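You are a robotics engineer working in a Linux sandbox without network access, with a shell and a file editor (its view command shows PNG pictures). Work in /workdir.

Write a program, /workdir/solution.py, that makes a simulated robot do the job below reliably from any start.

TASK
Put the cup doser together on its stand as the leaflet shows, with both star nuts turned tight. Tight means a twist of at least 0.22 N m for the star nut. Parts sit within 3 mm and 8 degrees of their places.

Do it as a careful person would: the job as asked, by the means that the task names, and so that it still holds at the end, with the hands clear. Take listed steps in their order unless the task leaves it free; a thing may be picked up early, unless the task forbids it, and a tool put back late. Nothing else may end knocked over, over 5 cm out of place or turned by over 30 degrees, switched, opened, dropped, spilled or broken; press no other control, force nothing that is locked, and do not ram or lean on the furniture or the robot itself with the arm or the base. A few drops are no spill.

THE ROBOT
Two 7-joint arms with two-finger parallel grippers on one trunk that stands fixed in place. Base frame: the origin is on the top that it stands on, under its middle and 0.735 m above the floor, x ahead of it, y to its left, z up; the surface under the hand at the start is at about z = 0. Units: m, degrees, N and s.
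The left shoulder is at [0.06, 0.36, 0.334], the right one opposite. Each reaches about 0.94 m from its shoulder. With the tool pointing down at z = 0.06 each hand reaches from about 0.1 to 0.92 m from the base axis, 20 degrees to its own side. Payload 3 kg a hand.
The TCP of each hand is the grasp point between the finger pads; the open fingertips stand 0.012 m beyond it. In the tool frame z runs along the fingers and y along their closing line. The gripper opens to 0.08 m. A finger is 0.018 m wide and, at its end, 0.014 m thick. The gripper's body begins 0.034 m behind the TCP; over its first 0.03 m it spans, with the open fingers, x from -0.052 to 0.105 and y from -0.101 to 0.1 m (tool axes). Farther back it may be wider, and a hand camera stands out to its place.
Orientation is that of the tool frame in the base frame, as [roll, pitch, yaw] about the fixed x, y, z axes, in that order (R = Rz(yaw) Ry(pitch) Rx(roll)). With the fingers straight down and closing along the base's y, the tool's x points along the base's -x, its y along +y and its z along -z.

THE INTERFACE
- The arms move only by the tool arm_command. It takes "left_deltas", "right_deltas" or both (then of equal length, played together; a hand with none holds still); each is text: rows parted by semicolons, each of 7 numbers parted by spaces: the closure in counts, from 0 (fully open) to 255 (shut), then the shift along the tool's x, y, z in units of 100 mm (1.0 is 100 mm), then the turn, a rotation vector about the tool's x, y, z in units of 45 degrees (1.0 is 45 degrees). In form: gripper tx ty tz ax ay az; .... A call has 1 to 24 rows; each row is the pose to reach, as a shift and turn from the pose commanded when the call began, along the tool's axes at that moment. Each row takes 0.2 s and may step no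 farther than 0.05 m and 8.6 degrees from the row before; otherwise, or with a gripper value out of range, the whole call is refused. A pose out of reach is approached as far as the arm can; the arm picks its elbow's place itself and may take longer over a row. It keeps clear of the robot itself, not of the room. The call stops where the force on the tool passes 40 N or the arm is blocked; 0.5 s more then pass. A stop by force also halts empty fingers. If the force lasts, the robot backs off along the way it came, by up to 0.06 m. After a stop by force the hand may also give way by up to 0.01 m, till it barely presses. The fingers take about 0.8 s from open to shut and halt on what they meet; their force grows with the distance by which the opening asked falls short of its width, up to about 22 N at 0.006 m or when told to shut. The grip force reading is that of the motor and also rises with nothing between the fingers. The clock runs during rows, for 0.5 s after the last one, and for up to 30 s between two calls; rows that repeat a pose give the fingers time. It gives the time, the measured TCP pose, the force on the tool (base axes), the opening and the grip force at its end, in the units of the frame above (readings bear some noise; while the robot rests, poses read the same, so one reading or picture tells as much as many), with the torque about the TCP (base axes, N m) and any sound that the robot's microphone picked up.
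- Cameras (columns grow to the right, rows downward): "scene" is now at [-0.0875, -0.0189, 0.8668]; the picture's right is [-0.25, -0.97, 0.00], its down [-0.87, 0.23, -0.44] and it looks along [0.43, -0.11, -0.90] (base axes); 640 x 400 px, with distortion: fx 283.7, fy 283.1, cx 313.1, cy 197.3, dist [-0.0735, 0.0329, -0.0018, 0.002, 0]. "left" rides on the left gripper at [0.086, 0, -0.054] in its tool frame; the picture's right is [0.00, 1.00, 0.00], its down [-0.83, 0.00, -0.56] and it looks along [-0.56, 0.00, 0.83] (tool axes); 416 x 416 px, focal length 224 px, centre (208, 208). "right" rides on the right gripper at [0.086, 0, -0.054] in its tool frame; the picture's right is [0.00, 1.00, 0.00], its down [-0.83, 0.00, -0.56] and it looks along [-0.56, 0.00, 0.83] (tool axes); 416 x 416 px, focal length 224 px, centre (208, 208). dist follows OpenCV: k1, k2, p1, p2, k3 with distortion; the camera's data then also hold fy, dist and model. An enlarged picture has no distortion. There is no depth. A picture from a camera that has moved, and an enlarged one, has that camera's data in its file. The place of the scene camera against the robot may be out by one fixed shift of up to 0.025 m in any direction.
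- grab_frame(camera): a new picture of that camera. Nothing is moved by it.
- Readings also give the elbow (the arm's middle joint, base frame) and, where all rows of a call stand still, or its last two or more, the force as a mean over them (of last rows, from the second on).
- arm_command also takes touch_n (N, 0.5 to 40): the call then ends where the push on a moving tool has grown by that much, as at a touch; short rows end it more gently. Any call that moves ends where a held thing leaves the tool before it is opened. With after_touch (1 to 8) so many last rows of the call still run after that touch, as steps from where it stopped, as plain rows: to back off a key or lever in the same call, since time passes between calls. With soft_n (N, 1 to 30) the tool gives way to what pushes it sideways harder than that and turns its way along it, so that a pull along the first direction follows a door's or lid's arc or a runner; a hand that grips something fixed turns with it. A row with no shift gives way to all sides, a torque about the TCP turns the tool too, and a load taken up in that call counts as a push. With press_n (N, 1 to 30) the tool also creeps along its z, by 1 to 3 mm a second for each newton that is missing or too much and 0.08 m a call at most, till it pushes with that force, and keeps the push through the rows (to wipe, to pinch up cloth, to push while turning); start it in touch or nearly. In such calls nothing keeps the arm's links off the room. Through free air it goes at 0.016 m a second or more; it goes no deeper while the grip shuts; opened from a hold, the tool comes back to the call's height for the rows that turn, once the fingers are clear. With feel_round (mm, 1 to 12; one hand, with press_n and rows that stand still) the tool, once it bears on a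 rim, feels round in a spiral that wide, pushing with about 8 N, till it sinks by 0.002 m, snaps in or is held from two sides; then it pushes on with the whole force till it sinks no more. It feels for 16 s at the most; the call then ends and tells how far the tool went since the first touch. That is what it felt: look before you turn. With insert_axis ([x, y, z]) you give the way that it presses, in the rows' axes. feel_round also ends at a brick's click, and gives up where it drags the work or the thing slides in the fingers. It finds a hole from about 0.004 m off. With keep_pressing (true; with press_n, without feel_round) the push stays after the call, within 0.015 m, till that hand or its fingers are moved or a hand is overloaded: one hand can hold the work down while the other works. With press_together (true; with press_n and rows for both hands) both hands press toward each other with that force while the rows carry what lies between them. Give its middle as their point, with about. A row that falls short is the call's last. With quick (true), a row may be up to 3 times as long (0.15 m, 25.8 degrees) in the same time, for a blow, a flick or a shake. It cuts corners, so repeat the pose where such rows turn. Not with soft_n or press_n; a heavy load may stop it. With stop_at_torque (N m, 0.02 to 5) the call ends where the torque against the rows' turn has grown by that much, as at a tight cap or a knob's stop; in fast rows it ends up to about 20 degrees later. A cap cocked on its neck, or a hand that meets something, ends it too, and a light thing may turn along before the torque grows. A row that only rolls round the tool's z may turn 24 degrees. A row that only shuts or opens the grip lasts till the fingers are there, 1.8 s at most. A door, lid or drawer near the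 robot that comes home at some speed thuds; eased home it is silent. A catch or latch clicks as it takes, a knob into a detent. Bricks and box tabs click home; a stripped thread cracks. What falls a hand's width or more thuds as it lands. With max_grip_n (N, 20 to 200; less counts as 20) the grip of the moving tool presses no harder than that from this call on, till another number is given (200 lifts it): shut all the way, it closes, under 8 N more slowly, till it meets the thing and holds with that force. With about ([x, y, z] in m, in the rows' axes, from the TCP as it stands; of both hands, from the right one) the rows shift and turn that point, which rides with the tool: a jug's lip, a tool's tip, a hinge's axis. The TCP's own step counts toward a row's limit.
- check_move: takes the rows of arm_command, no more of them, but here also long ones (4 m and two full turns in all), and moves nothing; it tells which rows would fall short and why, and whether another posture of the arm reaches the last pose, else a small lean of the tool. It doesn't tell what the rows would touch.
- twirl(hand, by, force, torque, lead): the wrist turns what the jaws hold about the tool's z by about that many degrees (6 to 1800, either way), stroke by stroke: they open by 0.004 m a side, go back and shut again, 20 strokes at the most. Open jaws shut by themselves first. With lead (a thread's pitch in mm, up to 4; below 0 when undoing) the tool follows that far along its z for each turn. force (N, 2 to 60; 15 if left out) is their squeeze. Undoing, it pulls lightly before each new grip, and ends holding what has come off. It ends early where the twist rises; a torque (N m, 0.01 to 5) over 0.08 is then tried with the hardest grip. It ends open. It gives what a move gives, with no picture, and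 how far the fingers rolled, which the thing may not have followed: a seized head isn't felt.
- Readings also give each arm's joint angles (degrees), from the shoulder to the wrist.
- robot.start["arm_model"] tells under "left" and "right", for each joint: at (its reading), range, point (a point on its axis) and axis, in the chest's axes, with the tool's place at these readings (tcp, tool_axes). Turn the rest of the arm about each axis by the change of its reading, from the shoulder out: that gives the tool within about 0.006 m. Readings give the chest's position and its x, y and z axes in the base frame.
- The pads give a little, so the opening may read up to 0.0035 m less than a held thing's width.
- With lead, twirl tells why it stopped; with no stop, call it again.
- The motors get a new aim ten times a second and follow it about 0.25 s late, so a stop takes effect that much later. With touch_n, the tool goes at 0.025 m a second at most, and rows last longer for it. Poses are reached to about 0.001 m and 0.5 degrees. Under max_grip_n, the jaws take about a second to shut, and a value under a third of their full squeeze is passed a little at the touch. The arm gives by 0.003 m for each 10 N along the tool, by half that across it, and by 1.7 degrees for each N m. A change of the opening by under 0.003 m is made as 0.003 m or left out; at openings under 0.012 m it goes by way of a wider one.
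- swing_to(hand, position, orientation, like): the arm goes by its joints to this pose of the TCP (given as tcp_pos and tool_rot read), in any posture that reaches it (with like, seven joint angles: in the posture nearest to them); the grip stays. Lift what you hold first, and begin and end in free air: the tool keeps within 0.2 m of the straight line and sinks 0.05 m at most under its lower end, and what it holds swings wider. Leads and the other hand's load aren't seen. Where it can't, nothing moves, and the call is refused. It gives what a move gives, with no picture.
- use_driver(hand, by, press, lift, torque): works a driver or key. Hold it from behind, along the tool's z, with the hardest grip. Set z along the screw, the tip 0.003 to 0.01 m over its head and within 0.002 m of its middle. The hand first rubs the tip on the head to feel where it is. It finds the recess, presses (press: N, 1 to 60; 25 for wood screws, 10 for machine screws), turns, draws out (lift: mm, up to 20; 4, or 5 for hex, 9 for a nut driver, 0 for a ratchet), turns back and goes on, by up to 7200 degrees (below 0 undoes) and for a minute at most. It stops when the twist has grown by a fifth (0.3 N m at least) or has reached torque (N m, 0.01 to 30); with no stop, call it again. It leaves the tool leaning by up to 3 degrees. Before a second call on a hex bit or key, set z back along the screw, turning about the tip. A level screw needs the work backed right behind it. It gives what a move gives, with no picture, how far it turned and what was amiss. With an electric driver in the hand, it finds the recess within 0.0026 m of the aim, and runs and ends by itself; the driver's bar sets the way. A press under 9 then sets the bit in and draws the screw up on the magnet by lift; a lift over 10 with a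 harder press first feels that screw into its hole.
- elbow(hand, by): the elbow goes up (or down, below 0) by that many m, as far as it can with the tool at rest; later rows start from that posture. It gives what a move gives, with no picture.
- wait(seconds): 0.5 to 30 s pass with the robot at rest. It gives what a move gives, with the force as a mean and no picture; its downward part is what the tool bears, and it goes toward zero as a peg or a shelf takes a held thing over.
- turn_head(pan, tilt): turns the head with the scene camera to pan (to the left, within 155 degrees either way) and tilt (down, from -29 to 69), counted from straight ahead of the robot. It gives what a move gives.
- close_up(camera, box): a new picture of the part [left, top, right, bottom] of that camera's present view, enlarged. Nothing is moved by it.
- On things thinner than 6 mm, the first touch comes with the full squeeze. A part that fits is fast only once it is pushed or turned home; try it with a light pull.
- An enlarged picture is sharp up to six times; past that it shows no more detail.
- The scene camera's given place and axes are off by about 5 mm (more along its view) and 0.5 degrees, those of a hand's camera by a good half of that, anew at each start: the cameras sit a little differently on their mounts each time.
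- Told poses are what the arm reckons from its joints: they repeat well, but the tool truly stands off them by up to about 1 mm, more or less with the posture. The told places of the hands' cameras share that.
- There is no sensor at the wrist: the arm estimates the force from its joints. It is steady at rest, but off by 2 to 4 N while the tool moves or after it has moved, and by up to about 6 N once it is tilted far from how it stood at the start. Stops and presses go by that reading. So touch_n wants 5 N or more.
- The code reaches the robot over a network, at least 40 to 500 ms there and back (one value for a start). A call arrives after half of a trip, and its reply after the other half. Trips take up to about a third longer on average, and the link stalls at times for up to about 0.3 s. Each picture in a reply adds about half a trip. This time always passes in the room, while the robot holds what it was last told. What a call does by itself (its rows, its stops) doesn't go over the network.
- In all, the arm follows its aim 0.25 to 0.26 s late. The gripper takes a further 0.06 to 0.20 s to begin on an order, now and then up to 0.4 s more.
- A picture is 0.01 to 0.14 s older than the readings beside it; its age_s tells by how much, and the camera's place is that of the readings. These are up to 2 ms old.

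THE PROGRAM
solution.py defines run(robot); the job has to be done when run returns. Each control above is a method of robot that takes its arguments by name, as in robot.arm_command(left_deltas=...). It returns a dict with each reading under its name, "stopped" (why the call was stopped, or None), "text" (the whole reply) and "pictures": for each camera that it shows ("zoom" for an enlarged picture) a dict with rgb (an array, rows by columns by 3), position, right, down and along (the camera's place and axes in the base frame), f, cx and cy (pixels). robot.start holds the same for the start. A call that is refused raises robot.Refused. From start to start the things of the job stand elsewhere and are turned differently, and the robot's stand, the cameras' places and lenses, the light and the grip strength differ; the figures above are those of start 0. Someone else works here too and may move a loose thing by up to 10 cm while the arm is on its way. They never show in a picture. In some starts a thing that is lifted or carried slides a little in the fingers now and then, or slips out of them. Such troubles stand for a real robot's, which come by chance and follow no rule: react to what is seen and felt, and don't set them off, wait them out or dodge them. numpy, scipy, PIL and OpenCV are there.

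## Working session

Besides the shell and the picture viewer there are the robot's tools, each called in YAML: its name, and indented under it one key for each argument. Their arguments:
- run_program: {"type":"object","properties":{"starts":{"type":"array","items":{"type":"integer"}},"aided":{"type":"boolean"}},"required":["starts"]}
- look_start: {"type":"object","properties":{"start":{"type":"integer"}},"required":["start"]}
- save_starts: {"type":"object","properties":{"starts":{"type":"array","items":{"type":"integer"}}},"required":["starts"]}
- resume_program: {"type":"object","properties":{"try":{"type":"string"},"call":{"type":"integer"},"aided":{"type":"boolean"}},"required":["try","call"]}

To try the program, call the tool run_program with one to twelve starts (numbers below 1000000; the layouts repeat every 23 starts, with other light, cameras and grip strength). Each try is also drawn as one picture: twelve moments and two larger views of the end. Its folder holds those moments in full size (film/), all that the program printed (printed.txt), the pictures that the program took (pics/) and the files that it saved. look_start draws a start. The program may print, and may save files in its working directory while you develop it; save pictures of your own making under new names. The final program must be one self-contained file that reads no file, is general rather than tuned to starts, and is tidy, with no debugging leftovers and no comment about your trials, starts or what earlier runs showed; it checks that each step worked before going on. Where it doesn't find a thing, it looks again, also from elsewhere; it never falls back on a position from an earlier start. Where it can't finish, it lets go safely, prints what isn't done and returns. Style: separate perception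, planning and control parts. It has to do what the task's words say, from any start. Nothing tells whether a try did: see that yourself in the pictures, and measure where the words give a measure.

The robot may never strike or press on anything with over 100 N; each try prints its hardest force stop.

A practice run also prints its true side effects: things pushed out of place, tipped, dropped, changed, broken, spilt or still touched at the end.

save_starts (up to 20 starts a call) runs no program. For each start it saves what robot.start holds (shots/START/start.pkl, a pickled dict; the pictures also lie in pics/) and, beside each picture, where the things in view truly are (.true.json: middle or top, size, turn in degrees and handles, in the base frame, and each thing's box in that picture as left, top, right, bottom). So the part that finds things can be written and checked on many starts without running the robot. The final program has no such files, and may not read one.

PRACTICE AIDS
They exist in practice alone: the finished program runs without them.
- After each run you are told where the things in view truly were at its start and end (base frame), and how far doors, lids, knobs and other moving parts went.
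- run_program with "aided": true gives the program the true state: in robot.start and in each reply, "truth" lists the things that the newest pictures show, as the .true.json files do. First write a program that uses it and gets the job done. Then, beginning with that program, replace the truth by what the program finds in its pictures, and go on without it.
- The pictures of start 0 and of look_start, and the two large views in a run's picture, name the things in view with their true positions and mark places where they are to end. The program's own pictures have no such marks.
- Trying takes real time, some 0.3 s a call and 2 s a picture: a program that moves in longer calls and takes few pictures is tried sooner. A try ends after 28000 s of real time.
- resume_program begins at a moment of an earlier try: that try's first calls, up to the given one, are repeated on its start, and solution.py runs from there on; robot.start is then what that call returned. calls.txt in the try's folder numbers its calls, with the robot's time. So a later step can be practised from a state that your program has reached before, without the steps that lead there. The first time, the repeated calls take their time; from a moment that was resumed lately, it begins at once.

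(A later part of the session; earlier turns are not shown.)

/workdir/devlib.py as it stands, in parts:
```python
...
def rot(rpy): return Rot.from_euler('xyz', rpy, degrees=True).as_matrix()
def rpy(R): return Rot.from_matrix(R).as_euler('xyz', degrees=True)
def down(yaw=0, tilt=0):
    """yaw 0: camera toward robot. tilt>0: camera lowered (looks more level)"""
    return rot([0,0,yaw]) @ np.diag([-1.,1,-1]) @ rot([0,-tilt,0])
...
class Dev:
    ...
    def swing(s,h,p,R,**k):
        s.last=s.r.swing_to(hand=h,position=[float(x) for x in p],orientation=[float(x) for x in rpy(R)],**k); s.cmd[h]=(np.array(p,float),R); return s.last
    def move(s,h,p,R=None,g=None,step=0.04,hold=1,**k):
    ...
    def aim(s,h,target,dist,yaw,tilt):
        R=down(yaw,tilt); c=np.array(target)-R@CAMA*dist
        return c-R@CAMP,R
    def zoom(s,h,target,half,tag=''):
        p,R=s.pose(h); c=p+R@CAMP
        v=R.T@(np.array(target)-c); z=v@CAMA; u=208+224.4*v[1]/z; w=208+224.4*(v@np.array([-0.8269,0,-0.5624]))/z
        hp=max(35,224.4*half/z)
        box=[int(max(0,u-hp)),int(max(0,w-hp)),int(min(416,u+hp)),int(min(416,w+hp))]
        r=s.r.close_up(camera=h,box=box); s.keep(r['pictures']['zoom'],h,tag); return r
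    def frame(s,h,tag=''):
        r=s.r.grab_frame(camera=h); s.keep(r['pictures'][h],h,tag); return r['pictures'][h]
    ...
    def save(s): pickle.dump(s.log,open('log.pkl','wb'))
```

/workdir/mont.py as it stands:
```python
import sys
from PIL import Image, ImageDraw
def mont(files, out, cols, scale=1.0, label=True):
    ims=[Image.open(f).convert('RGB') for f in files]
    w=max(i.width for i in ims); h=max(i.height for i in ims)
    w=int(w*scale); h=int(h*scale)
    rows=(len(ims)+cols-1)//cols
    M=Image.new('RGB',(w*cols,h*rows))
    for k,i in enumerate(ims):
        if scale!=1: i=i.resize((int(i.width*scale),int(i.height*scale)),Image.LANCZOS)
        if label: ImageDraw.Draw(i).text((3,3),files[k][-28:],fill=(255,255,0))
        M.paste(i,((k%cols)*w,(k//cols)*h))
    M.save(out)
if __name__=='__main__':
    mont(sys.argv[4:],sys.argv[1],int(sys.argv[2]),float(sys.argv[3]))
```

```bash
cd /workdir; head -c 2500 runs/005_start8/printed.txt; ls runs/005_start8; python3 - <<'EOF'
import pickle
from PIL import Image
L=pickle.load(open('runs/005_start8/log.pkl','rb'))
import os; os.makedirs('v/l',exist_ok=True)
for i,e in enumerate(L): Image.fromarray(e['pic']['rgb']).save(f'v/l/{i:02d}_{e["tag"]}.png')
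EOF
ls v/l; python3 mont.py v/a.png 3 1 v/l/0[0-8]*.png;
```

```text
5.3 [0.4172, -0.1661, 0.2172] [ 0.4171 -0.166   0.2171] [-179.9, -33.9, 180.0] [180. -34. 180.] [12.2, 3.9, 10.7, 130.2, 12.1, 77.9, 17.1]
10.3 [0.3394, -0.1665, 0.188] [ 0.3393 -0.166   0.1879] [-180.0, 0.1, 179.9] [180.   0. 180.] [18.2, -22.6, 19.1, 165.6, 12.1, 36.4, 26.2]
14.8 [0.2904, -0.1667, 0.1796] [ 0.2816 -0.166   0.179 ] [-180.0, 17.0, -179.9] [180.  20. 180.] [-7.3, -81.0, 82.4, 173.7, 81.8, 64.9, -1.3]
20.1 [0.3437, -0.2085, 0.1781] [ 0.335  -0.208   0.1794] [177.8, 7.8, -135.3] [-180.   10. -135.] [-34.6, -66.4, 73.9, 166.8, 77.5, 69.6, -68.9]
25.2 [0.3869, -0.2461, 0.1975] [ 0.377  -0.2463  0.2009] [177.1, 9.9, -90.5] [180.  10. -90.] [-50.2, -53.0, 69.0, 158.6, 64.8, 70.3, -120.6]
32.5 [0.3436, -0.124, 0.1778] [ 0.335  -0.124   0.1794] [-177.9, 7.9, 135.3] [180.  10. 135.] [-31.7, -63.5, 82.1, 154.5, 63.7, 65.0, 43.0]
37.7 [0.3866, -0.0857, 0.197] [ 0.377  -0.0857  0.2009] [-176.9, 10.0, 90.6] [-180.   10.   90.] [-46.5, -62.2, 84.5, 138.9, 56.7, 75.5, 89.3]
ldisc 46.4 [0.4394, -0.3899, 0.1336] [ 0.4333 -0.39    0.1401] [-180.0, -37.1, -179.7] [180. -34. 180.] [-59.3, 23.1, 55.9, 132.2, -19.3, 74.5, 12.5]
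ldisc 49.8 [0.3722, -0.39, 0.1276] [ 0.3665 -0.39    0.13  ] [179.9, -2.8, -179.8] [180.   0. 180.] [-52.1, -19.3, 56.0, 168.2, 33.5, 30.2, -28.5]
ldisc 52.6 [0.3306, -0.4401, 0.1315] [ 0.2991 -0.4688  0.1335] [176.8, 13.0, -156.1] [-180.   25. -140.] [-77.4, -59.9, 78.4, 173.9, 88.9, 66.3, -101.0]
spacer 58.5 [0.3804, -0.5048, 0.1237] [ 0.3643 -0.519   0.1341] [-172.6, -45.1, 160.5] [180. -34. 180.] [-122.4, -67.0, 101.4, 129.9, 40.9, 94.0, -44.5]
spacer 62.0 [0.3164, -0.488, 0.1323] [ 0.2975 -0.519   0.13  ] [-174.7, -11.2, 164.8] [180.   0. 180.] [-90.8, -65.6, 86.2, 163.7, 66.0, 69.6, -53.8]
spacer 66.0 [0.2343, -0.5476, 0.1529] [ 0.2301 -0.5978  0.13  ] [176.4, 12.7, -155.8] [-180.   25. -140.] [-115.6, -98.3, 81.9, 173.6, 90.0, 110.5, -132.0]
liner 72.6 [0.4951, -0.6536, 0.1173] [ 0.5123 -0.634   0.1471] [-172.8, -45.1, 160.8] [180. -34. 180.] [-153.9, -83.3, 100.2, 91.3, 46.0, 106.2, -49.8]
liner 75.9 [0.429, -0.6368, 0.1152] [ 0.4455 -0.634   0.1314] [-174.6, -11.3, 164.9] [180.   0. 180.] [-130.9, -78.8, 95.5, 132.5, 72.6, 78.1, -65.2]
liner 79.5 [0.3474, -0.6949, 0.1442] [ 0.3781 -0.7128  0.1405] [176.8, 13.0, -155.9] [-180.   25. -140.] [-144.9, -62.7, 90.4, 141.5, 81.0, 79.4, -129.9]
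sleeve 89.1 [0.6946, -0.4755, 0.0895] [ 0.6963 -0.376   0.1631] [-173.3, -41.7, 161.1] [180. -34. 180.] [-16.4, 79.6, 24.2, 25.9, -22.1, 118.8, 1calls.txt
film
film.png
log.pkl
pics
printed.txt
solution.py
00_stand.png
01_shaft.png
02_post.png
03_stand.png
04_shaft.png
05_post.png
06_stand.png
07_shaft.png
08_post.png
09_stand.png
10_shaft.png
11_post.png
12_stand.png
13_shaft.png
14_post.png
15_stand.png
16_shaft.png
17_post.png
18_stand.png
19_shaft.png
20_post.png
21_ldisc.png
22_ldisc.png
23_ldisc.png
24_spacer.png
25_spacer.png
26_spacer.png
27_liner.png
28_liner.png
29_liner.png
30_sleeve.png
31_sleeve.png
32_sleeve.png
33_nut.png
34_nut.png
35_nut.png
36_cup.png
37_cup.png
38_cup.png
39_ring.png
40_ring.png
41_ring.png
```

View /workdir/v/a.png

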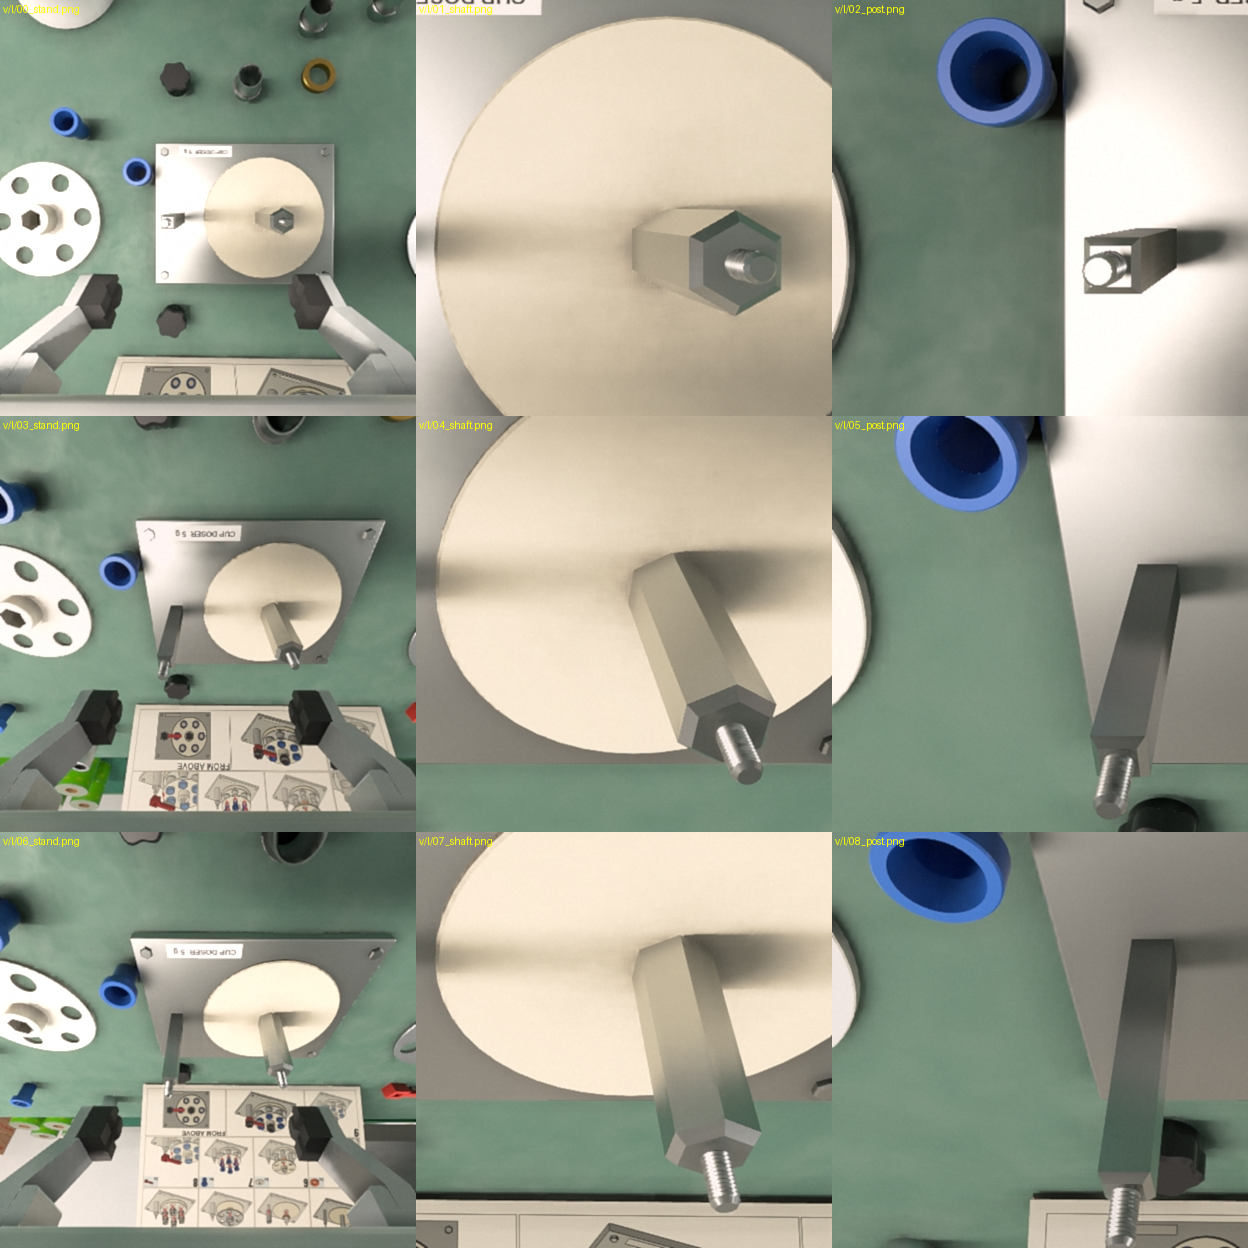

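View /workdir/runs/005_start8/film.png

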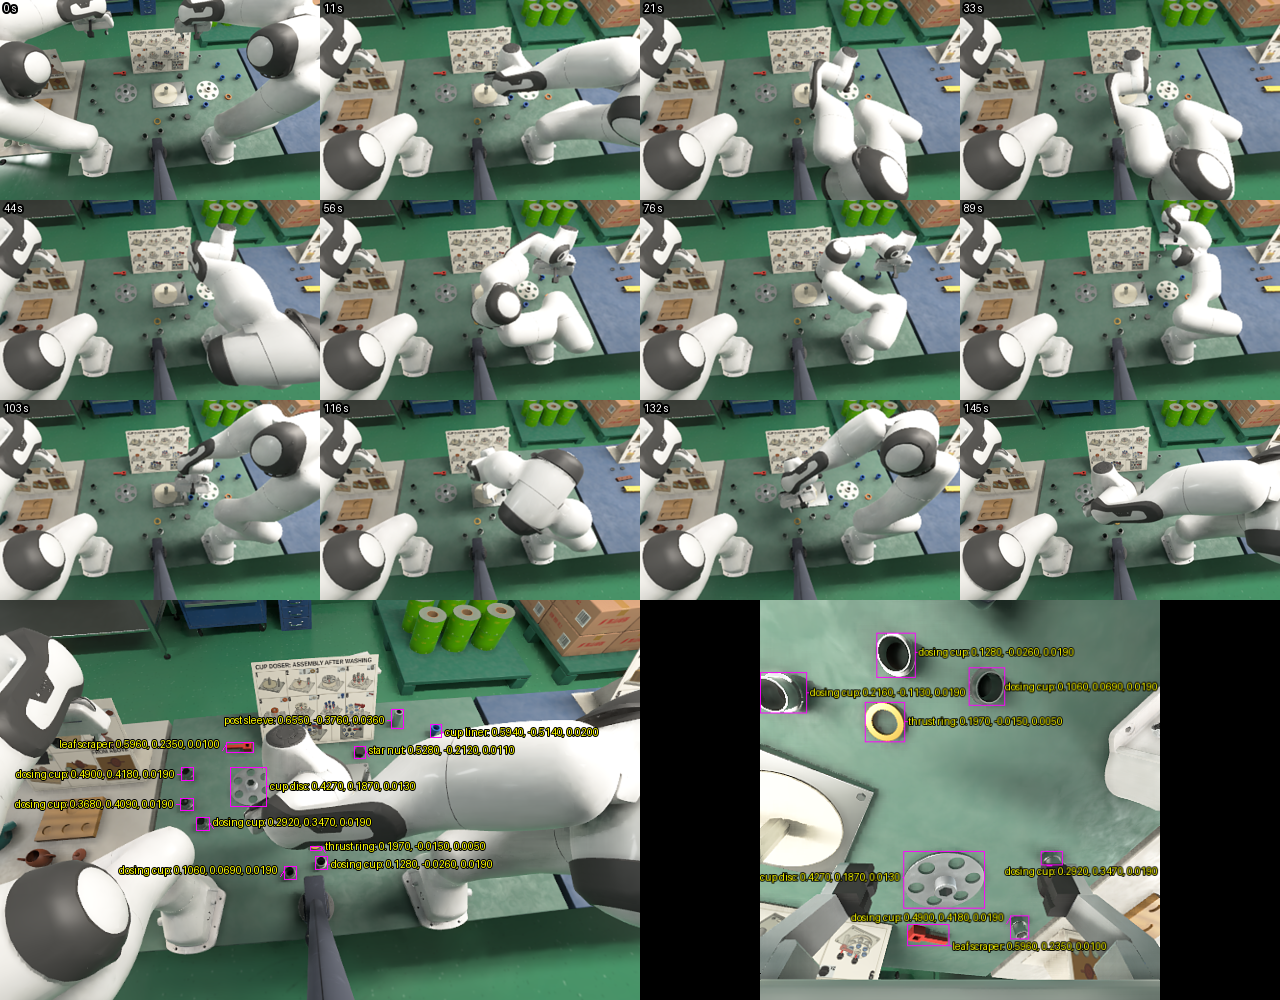

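```bash
cd /workdir; python3 mont.py v/a.png 4 0.8 v/l/2[1-9]*.png v/l/3*.png v/l/4*.png | head; python3 - <<'EOF'
import pickle,numpy as np
np.set_printoptions(precision=4,suppress=True,linewidth=150)
d=pickle.load(open('shots/0/start.pkl','rb'))
for h in ('left','right'):
    m=d['arm_model'][h]
    # bring model to zero readings
    from scipy.spatial.transform import Rotation as Rot
    P=np.array(m['point']);A=np.array(m['axis']);A/=np.linalg.norm(A,axis=1)[:,None];t=np.array(m['tcp']);Rt=np.array(m['tool_axes']).T
    for j in range(7):
        R=Rot.from_rotvec(A[j]*-m['at'][j],degrees=True).as_matrix()
        P[j+1:]=(P[j+1:]-P[j])@R.T+P[j];A[j+1:]=A[j+1:]@R.T;t=R@(t-P[j])+P[j];Rt=R@Rt
    print(h);print(np.c_[P,A]);print(t);print(Rt); print(m['range'])
EOF
```

```text
left
[[ 0.06    0.36    0.      0.      0.     -1.    ]
 [ 0.06    0.36    0.      0.0001  1.      0.    ]
 [ 0.06    0.36    0.316   0.0001 -0.     -1.    ]
 [ 0.1425  0.36    0.316   0.0001  1.      0.    ]
 [ 0.06    0.36    0.7     0.0001  0.     -1.    ]
 [ 0.06    0.36    0.7     0.0002  1.      0.    ]
 [-0.0281  0.36    0.8069  0.0001 -0.     -1.    ]]
[-0.0281  0.3599  0.9069]
[[ 1.      0.0002 -0.0001]
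 [-0.0002  1.      0.    ]
 [ 0.0001 -0.      1.    ]]
[[-164.0, 164.0], [-99.0, 99.0], [-164.0, 164.0], [6.0, 174.0], [-164.0, 164.0], [-33.0, 179.0], [-209.0, 119.0]]
right
[[ 0.06   -0.36    0.      0.      0.      1.    ]
 [ 0.06   -0.36    0.     -0.0001  1.      0.    ]
 [ 0.06   -0.36    0.316   0.0001 -0.      1.    ]
 [ 0.1426 -0.36    0.316  -0.      1.      0.    ]
 [ 0.0602 -0.36    0.7     0.0001 -0.0001  1.    ]
 [ 0.0602 -0.36    0.7     0.      1.      0.0001]
 [-0.0278 -0.36    0.8069  0.0001 -0.0001  1.    ]]
[-0.0278 -0.36    0.9069]
[[ 1.      0.0001  0.0001]
 [-0.0001  1.     -0.0001]
 [-0.0001  0.0001  1.    ]]
[[-164.0, 164.0], [-99.0, 99.0], [-164.0, 164.0], [6.0, 174.0], [-164.0, 164.0], [-33.0, 179.0], [-209.0, 119.0]]
```

View /workdir/v/a.png

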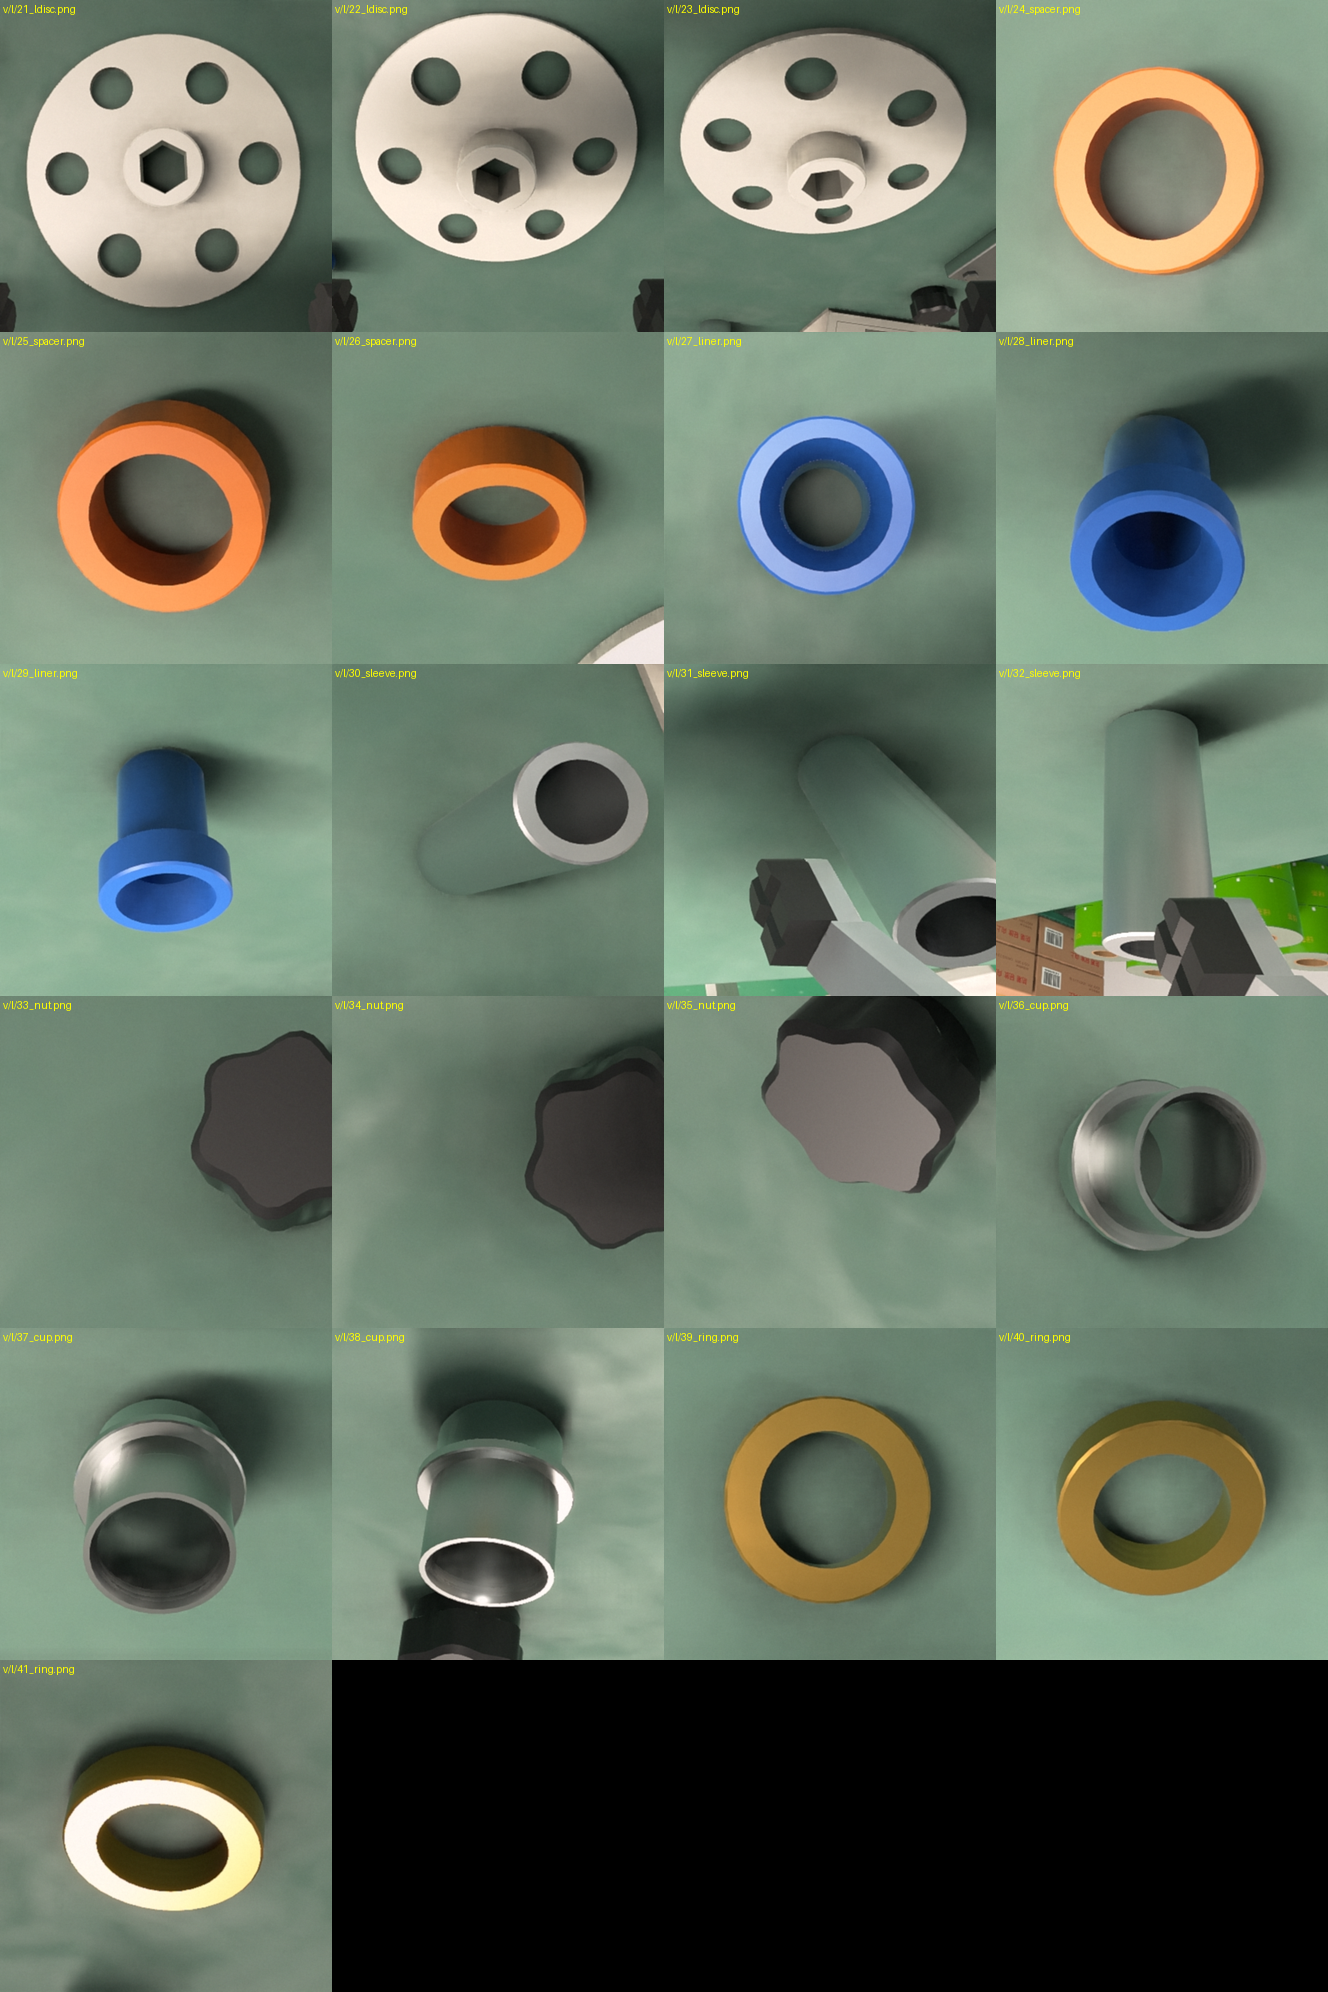

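```bash
cd /workdir; cat > kin.py <<'EOF'
import numpy as np
from scipy.spatial.transform import Rotation as Rot
LO=np.array([-164,-99,-164,6,-164,-33,-209.]); HI=np.array([164,99,164,174,164,179,119.])
def rz(a):
    c,s=np.cos(a),np.sin(a); R=np.zeros(np.shape(a)+(3,3)); R[...,0,0]=c;R[...,0,1]=-s;R[...,1,0]=s;R[...,1,1]=c;R[...,2,2]=1; return R
def ry(a):
    c,s=np.cos(a),np.sin(a); R=np.zeros(np.shape(a)+(3,3)); R[...,0,0]=c;R[...,0,2]=s;R[...,2,0]=-s;R[...,2,2]=c;R[...,1,1]=1; return R
class Kin:
    def __init__(s,hand):
        s.sg=1 if hand=='right' else -1
        s.S=np.array([0.06,-0.36*s.sg,0.334]); s.sign=np.array([s.sg,1,s.sg,1,s.sg,1,s.sg])
    def fk(s,q):
        q=np.radians(np.asarray(q,float)*s.sign)
        R3=rz(q[...,0])@ry(q[...,1])@rz(q[...,2]); U=s.S+R3@[0,0,0.316]; E=s.S+R3@[0.0825,0,0.316]
        R4=R3@ry(q[...,3]); F=E+R4@[-0.0825,0,0]; W=E+R4@[-0.0825,0,0.384]
        R6=R4@rz(q[...,4])@ry(q[...,5]); T=W+R6@[-0.088,0,0.207]
        return T,R6@rz(q[...,6]),(U,E,F,W)
    def ik(s,p,R,step=4):
        q7=np.radians(np.arange(LO[6],HI[6],step))*s.sg
        R6=R@rz(-q7); W=p-R6@[-0.088,0,0.207]; D=W-s.S; L=np.linalg.norm(D,axis=1)
        a=np.hypot(.316,.0825); b=np.hypot(.384,.0825)
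        with np.errstate(invalid='ignore'):
            q4=np.arccos((L**2-a*a-b*b)/(2*a*b))+np.arctan2(.0825,.316)+np.arctan2(.0825,.384)
            D4=np.array([0.0825,0,0.316])@ry(q4)+[-0.0825,0,0.384]
            D6=np.einsum('nji,nj->ni',R6,D)
            base=np.arctan2(-D6[:,0],D6[:,2]); off=np.arccos(D4[:,2]/np.hypot(D6[:,0],D6[:,2]))
        out=[]
        for q6 in (base+off,base-off):
            D5=np.einsum('nij,nj->ni',ry(q6),D6)
            q5=np.arctan2(D4[:,1],D4[:,0])-np.arctan2(D5[:,1],D5[:,0])
            R3=R6@ry(-q6)@rz(-q5)@ry(-q4)
            for k in (1,-1):
                q2=k*np.arccos(np.clip(R3[:,2,2],-1,1)); q1=np.arctan2(k*R3[:,1,2],k*R3[:,0,2]); q3=np.arctan2(k*R3[:,2,1],-k*R3[:,2,0])
                out.append(np.c_[q1,q2,q3,q4,q5,q6,q7])
        q=np.degrees(np.concatenate(out))*s.sign; q[:,:6]=(q[:,:6]+180)%360-180
        return q[np.all((q>LO)&(q<HI),axis=1)]
def margin(q): return np.minimum(q-LO,HI-q).min(axis=-1)
if __name__=='__main__':
    import pickle
    from devlib import *
    np.set_printoptions(precision=3,suppress=True,linewidth=160)
    L=pickle.load(open('runs/005_start8/log.pkl','rb'))
    for h in ('left','right'):
      K=Kin(h)
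      for e in L[::8]:
        st=e['state']; T,R,J=K.fk(st[h+'_joint angles'])
        print((T-st[h+'_tcp_pos'])*1000, Rot.from_matrix(R.T@rot(st[h+'_tool_rot'])).as_rotvec(degrees=True),(J[1]-st[h+'_elbow'])*1000)
        Q=K.ik(T,R,1); print('   ',len(Q),np.abs(K.fk(Q)[0]-T).max(), np.abs(Q-st[h+'_joint angles']).max(1).min())
    K=Kin('right')
    for r in (0.14,0.17,0.2,0.23,0.26,0.29,0.32):
        for z in (0.03,0.1,0.2):
            Q=np.concatenate([K.ik(np.array([0.06+r,-0.36,z]),down(y),2) for y in (0,)])
            if len(Q): 
                i=np.argmax(margin(Q)); print(r,z,len(Q),margin(Q)[i].round(1),Q[i].round(0),K.fk(Q[i])[2][1])
            else: print(r,z,'none')
EOF
python3 kin.py
```

```text
[-0.175  0.391 -0.113] [ 0.048 -0.006  0.051] [ 0.344 -0.271  0.068]
    225 6.106226635438361e-16 0.5309352985785161
[-0.253 -0.075 -0.267] [ 0.003 -0.095 -0.049] [ 0.215 -0.025  0.068]
    226 5.551115123125783e-16 0.5311409800969997
[-0.275  0.491 -0.113] [ 0.048 -0.006  0.051] [ 0.344 -0.271  0.068]
    225 6.106226635438361e-16 0.5309352985785161
[-0.353  0.025 -0.267] [ 0.003 -0.095 -0.049] [ 0.215 -0.025  0.068]
    226 5.551115123125783e-16 0.5311409800969997
[ 0.015 -0.021 -0.113] [ 0.048 -0.005 -0.049] [0.086 0.221 0.068]
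    225 6.106226635438361e-16 0.7078873763732361
[ 0.015 -0.021 -0.113] [ 0.048 -0.005 -0.049] [0.086 0.221 0.068]
    225 6.106226635438361e-16 0.7078873763732361
[0.284 0.383 0.202] [0.03  0.04  0.019] [-0.078 -0.395 -0.045]
    231 8.049116928532385e-16 1.9414578947494583
[-0.03   0.599  0.274] [-0.012 -0.012  0.111] [-0.396 -0.446  0.11 ]
    147 8.326672684688674e-16 2.1228553130519288
[-0.196 -0.264 -0.19 ] [-0.024  0.026  0.097] [-0.264 -0.63   0.146]
    138 6.245004513516506e-16 2.842170943040401e-14
[-0.486 -0.761  0.354] [-0.017  0.016 -0.111] [ 0.458 -0.356 -0.539]
    220 7.771561172376096e-16 0.8681937257505581
[ 0.173  0.169 -0.065] [0.005 0.017 0.063] [0.059 0.57  0.373]
    200 6.106226635438361e-16 3.552713678800501e-14
[ 0.218 -0.257 -0.18 ] [-0.065 -0.038 -0.027] [ 0.465 -0.16  -0.099]
    248 6.522560269672795e-16 0.15330790543308126
0.14 0.03 35 4.6 [  18.   13.   -4.  169.  159.    2. -145.] [ 0.205 -0.32   0.624]
0.14 0.1 26 1.8 [ 136.    8. -145.  172. -162.  -15. -207.] [ 0.109 -0.342  0.656]
0.14 0.2 none
0.17 0.03 69 8.9 [  12.   14.    1.  165.  154.   -1. -141.] [ 0.214 -0.326  0.62 ]
0.17 0.1 70 6.6 [-105.    7.  115.  167.  156.  -17. -147.] [ 0.131 -0.385  0.652]
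0.17 0.2 none
0.2 0.03 93 13.6 [   4.   16.    7.  160.  150.   -4. -139.] [ 0.225 -0.337  0.615]
0.2 0.1 86 11.3 [ -78.    9.   88.  163.  152.  -19. -143.] [ 0.151 -0.393  0.646]
0.2 0.2 none
0.23 0.03 155 18.0 [  -2.   18.   14.  156.  145.   -8. -135.] [ 0.236 -0.348  0.609]
0.23 0.1 78 11.9 [ -59.   11.   68.  157.  152.  -21. -145.] [ 0.171 -0.396  0.639]
0.23 0.2 none
0.26 0.03 175 21.7 [  -9.   21.   20.  151.  142.  -11. -133.] [ 0.248 -0.362  0.601]
0.26 0.1 78 9.9 [ -44.   13.   52.  151.  154.  -23. -149.] [ 0.19  -0.396  0.632]
0.26 0.2 24 2.7 [ 121.   94. -108.  171.   73.   97.  -51.] [-0.034 -0.047  0.335]
0.29 0.03 181 18.1 [ -13.   24.   21.  145.  145.  -15. -139.] [ 0.261 -0.374  0.591]
0.29 0.1 116 7.8 [ -36.   15.   43.  146.  155.  -25. -151.] [ 0.208 -0.399  0.623]
0.29 0.2 96 7.5 [ 116.   87. -107.  167.   72.   91.  -51.] [-0.008 -0.043  0.375]
0.32 0.03 170 15.6 [ 95.  56. -69. 158.  96.  51. -59.] [ 0.113 -0.075  0.484]
0.32 0.1 152 11.4 [109.  84. -85. 163.  93.  82. -53.] [ 0.033 -0.036  0.362]
0.32 0.2 98 12.4 [ 111.   82. -106.  162.   73.   88.  -51.] [ 0.021 -0.042  0.399]
```

```bash
cd /workdir; cat >> devlib.py <<'EOF'
def best_q(h,p,R):
    K=Kin(h); Q=K.ik(np.array(p,float),R,2)
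    if not len(Q): return None
    E=K.fk(Q)[2][1]
    c=-np.minimum(margin(Q),15)+0.05*np.abs(Q[:,2])+0.05*np.abs(Q[:,4])+0.02*np.abs(Q[:,0])
    return Q[np.argmin(c)]
def go(d,h,p,R):
    q=best_q(h,p,R)
    if q is None: print('no ik',p); return False
    try: d.swing(h,p,R,like=[float(x) for x in q])
    except d.r.Refused as e: print('refused',p,e); return False
    print(d.last['t'],h,np.round(p,4),d.last[h+'_tcp_pos'],q.round(0),d.last[h+'_joint angles'],d.last['stopped'])
    d.last=d.r.wait(seconds=0.5)
    print('      ',d.last[h+'_tcp_pos'],d.last[h+'_tool_rot'],rpy(R).round(1))
    return True
EOF
cat > exp2.py <<'EOF'
def run(robot):
    d=Dev(robot)
    try:
        go(d,'right',[0.35,-0.55,0.35],down(0))
        for name,T,half,views in [('cdisc',[0.427,0.187,0.013],0.095,[(0,-34,0.25),(0,0,0.22),(-80,20,0.3)]),('scraper',[0.596,0.235,0.01],0.06,[(0,-34,0.22),(0,0,0.2),(0,30,0.3),(-70,20,0.25),(70,20,.25)]),('cup',[0.49,0.418,0.019],0.035,[(0,-34,0.2),(0,0,0.2),(70,35,0.3)]),('nut',[0.528,-0.212,0.011],0.035,[(0,-34,0.25),(-80,15,0.3)]),('sleeve',[0.656,-0.376,0.036],0.05,[(0,-20,0.25),(60,15,0.3),(0,10,0.25)])]:
            h='left' if T[1]>0 else 'right'
            for yaw,tilt,dist in views:
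                p,R=d.aim(h,T,dist,yaw,tilt)
                if p[2]<0.14: p[2]=0.14
                if go(d,h,p,R): d.zoom(h,T,half,name)
        # gripper seen by the other hand
        go(d,'right',[0.4,-0.4,0.35],down(0))
        G=np.array([0.38,0.12,0.33])
        for gy in (0,90,-90,45):
            go(d,'left',G,down(gy))
            p,R=d.aim('right',G+[0,0,0.04],0.33,90,56)
            go(d,'right',p,R)
            d.zoom('right',G+[0,0,0.05],0.14,'gripper')
        d.move('left',G,g=150,hold=5)
        d.zoom('right',G+[0,0,0.02],0.06,'gripper')
        go(d,'left',G,down(0))
        d.zoom('right',G+[0,0,0.02],0.06,'gripper')
        d.frame('right','gripper')
        go(d,'left',G,down(90))
        d.zoom('right',G+[0,0,0.02],0.06,'gripper')
        go(d,'left',[0.35,0.55,0.35],down(0))
        # leaflet from side
        p,R=d.aim('left',[0.66,-0.1,0.12],0.55,-90,35)
        if go(d,'left',p,R): d.frame('left','leaflet')
        p,R=d.aim('left',[0.66,-0.1,0.12],0.45,-40,20)
        if go(d,'left',p,R): d.frame('left','leaflet')
        p,R=d.aim('right',[0.0,0.0,0.2],0.5,170,30)
        if go(d,'right',p,R): d.frame('right','mast')
        p,R=d.aim('right',[0.06,0.36,0.1],0.5,120,30)
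        if go(d,'right',p,R): d.frame('right','mast')
    finally: d.save()
EOF
sed '/^if __name__/,$d' kin.py > /tmp/k.py; cat /tmp/k.py devlib.py exp2.py > solution.py
cat > dump.py <<'EOF'
import pickle,sys,os,shutil
from PIL import Image
L=pickle.load(open(sys.argv[1]+'/log.pkl','rb'))
shutil.rmtree('v/l',ignore_errors=True); os.makedirs('v/l')
for i,e in enumerate(L): Image.fromarray(e['pic']['rgb']).save(f'v/l/{i:02d}_{e["tag"]}.png')
print(sorted(os.listdir('v/l')))
EOF
```

```text
(no output)
```

run_program:
  starts: [8]

```text
start 8: the program ran to its end; ended at 179 s after 93 calls; force stops 0; side effects: none; picture: runs/006_start8/film.png
truly, at the start (base frame, m): thrust ring middle [0.197, -0.015, 0.005], turned -102.0 degrees; cup disc middle [0.427, 0.187, 0.013], turned -55.0 degrees; dose spacer middle [0.324, -0.519, 0.007], turned 55.0 degrees; liner disc middle [0.393, -0.39, 0.013], turned -87.0 degrees; dosing cup middle [0.128, -0.026, 0.019], turned -72.0 degrees; cup liner middle [0.272, -0.339, 0.02], turned 39.0 degrees; dosing cup middle [0.216, -0.113, 0.019], turned 24.0 degrees; dosing cup middle [0.292, 0.347, 0.019], turned 155.0 degrees; cup liner middle [0.333, -0.251, 0.02], turned 175.0 degrees; dosing cup middle [0.106, 0.069, 0.019], turned 88.0 degrees; cup liner middle [0.594, -0.514, 0.02], turned 72.0 degrees; dosing cup middle [0.49, 0.418, 0.019], turned 13.0 degrees; cup liner middle [0.472, -0.512, 0.02], turned -131.0 degrees; dosing cup middle [0.368, 0.409, 0.019], turned -130.0 degrees; cup liner middle [0.473, -0.634, 0.02], turned -45.0 degrees; post sleeve middle [0.656, -0.376, 0.036], turned 76.0 degrees
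truly, at the end (base frame, m): thrust ring middle [0.197, -0.015, 0.005], turned -102.0 degrees; cup disc middle [0.427, 0.187, 0.013], turned -55.0 degrees; dose spacer middle [0.324, -0.519, 0.007], turned 55.0 degrees; liner disc middle [0.393, -0.39, 0.013], turned -87.0 degrees; dosing cup middle [0.128, -0.026, 0.019], turned -72.0 degrees; cup liner middle [0.272, -0.339, 0.02], turned 39.0 degrees; dosing cup middle [0.216, -0.113, 0.019], turned 24.0 degrees; dosing cup middle [0.292, 0.347, 0.019], turned 155.0 degrees; cup liner middle [0.333, -0.251, 0.02], turned 175.0 degrees; dosing cup middle [0.106, 0.069, 0.019], turned 88.0 degrees; cup liner middle [0.594, -0.514, 0.02], turned 72.0 degrees; dosing cup middle [0.49, 0.418, 0.019], turned 13.0 degrees; cup liner middle [0.472, -0.512, 0.02], turned -131.0 degrees; dosing cup middle [0.368, 0.409, 0.019], turned -130.0 degrees; cup liner middle [0.473, -0.634, 0.02], turned -45.0 degrees; post sleeve middle [0.656, -0.376, 0.036], turned 76.0 degrees
. -90.]
120.2 right [ 0.38   -0.1171  0.4098] [0.3797, -0.1168, 0.4097] [  17.  -39.    2.  154.   64.   62. -103.] [18.5, -39.0, 0.6, 154.4, 64.2, 61.2, -102.9] None
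       [0.3797, -0.1168, 0.4097] [-179.8, 56.2, -89.9] [-180.   56.  -90.]
127.5 left [0.38 0.12 0.33] [0.3798, 0.1202, 0.33] [ 37. -26.  -0. 145.  -0.  60. -53.] [36.6, -25.8, 0.2, 145.3, 0.2, 60.4, -53.4] None
       [0.3798, 0.1202, 0.33] [-179.9, 0.1, 90.0] [-180.    0.   90.]
130.2 right [ 0.38   -0.1171  0.4098] [0.3797, -0.1168, 0.4097] [  17.  -39.    2.  154.   64.   62. -103.] [18.5, -39.0, 0.6, 154.4, 64.2, 61.2, -102.9] None
       [0.3797, -0.1168, 0.4097] [-179.8, 56.2, -89.9] [-180.   56.  -90.]
136.9 left [0.38 0.12 0.33] [0.3803, 0.1197, 0.3302] [ 35. -26.   2. 145.   1.  60.  81.] [33.8, -25.8, 2.9, 145.3, 1.4, 60.3, 80.7] None
       [0.3803, 0.1197, 0.3302] [-179.8, 0.1, -135.1] [-180.    0. -135.]
139.7 right [ 0.38   -0.1171  0.4098] [0.3797, -0.1168, 0.4097] [  17.  -39.    2.  154.   64.   62. -103.] [18.5, -39.0, 0.6, 154.4, 64.2, 61.2, -102.9] None
       [0.3797, -0.1168, 0.4097] [-179.8, 56.2, -89.9] [-180.   56.  -90.]
147.7 left [0.38 0.12 0.33] [0.3801, 0.1196, 0.33] [ 37. -26.  -0. 145.  -0.  60.  37.] [38.4, -25.7, -1.5, 145.3, -0.5, 60.3, 37.2] None
       [0.3801, 0.1197, 0.33] [-179.8, 0.0, -179.9] [180.   0. 180.]
153.6 left [0.38 0.12 0.33] [0.3803, 0.1198, 0.33] [-15. -38.  46. 144.  29.  67. 103.] [-14.0, -37.2, 45.8, 143.6, 28.1, 67.2, 103.7] None
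       [0.3803, 0.1198, 0.3301] [179.9, 0.1, -90.1] [180.   0. -90.]
160.4 left [0.35 0.55 0.35] [0.3502, 0.5502, 0.3498] [-33. -37.  -0. 151.  -0.  66. -33.] [-32.1, -37.3, -1.1, 151.0, -0.4, 66.3, -32.8] None
       [0.3504, 0.55, 0.3499] [-179.8, 0.2, -179.9] [180.   0. 180.]
165.0 left [0.66   0.3128 0.3202] [0.6606, 0.3127, 0.3202] [ -11.   12.    6.  108.   37.   68. -111.] [-12.9, 12.1, 8.7, 107.7, 36.0, 68.1, -110.4] None
       [0.6605, 0.3128, 0.3202] [-179.7, 35.0, 90.4] [-180.   35.   90.]
171.0 left [0.4564 0.0709 0.3618] [0.4567, 0.0701, 0.3618] [ 38. -20.  -2. 142.   1.  38.  -5.] [36.5, -20.2, -0.7, 142.0, 2.1, 38.2, -5.6] None
       [0.4567, 0.0705, 0.3619] [-179.9, 20.0, 139.9] [180.  20. 140.]
refused [ 0.34347451 -0.06056382  0.41369283] it found no way there; nothing moved
176.5 right [0.2344 0.058  0.3137] [0.2343, 0.0576, 0.3133] [ 63. -21.  -2. 149.  38.  42. -85.] [62.6, -21.0, -1.3, 148.7, 38.7, 42.5, -85.5] None
       [0.2342, 0.0576, 0.3135] [180.0, 30.0, -60.0] [180.  30. -60.]
```

```bash
cd /workdir; python3 dump.py runs/006_start8; grep -E "refused|no ik" runs/006_start8/printed.txt; python3 mont.py v/a.png 4 0.8 v/l/0*.png v/l/1[0-5]*.png;  python3 mont.py v/b.png 3 1 v/l/*grip*.png v/l/*leaf*.png v/l/*mast*.png
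```

```text
['00_cdisc.png', '01_cdisc.png', '02_cdisc.png', '03_scraper.png', '04_scraper.png', '05_scraper.png', '06_scraper.png', '07_scraper.png', '08_cup.png', '09_cup.png', '10_cup.png', '11_nut.png', '12_nut.png', '13_sleeve.png', '14_sleeve.png', '15_sleeve.png', '16_gripper.png', '17_gripper.png', '18_gripper.png', '19_gripper.png', '20_gripper.png', '21_gripper.png', '22_gripper.png', '23_gripper.png', '24_leaflet.png', '25_leaflet.png', '26_mast.png']
refused [ 0.34347451 -0.06056382  0.41369283] it found no way there; nothing moved
```

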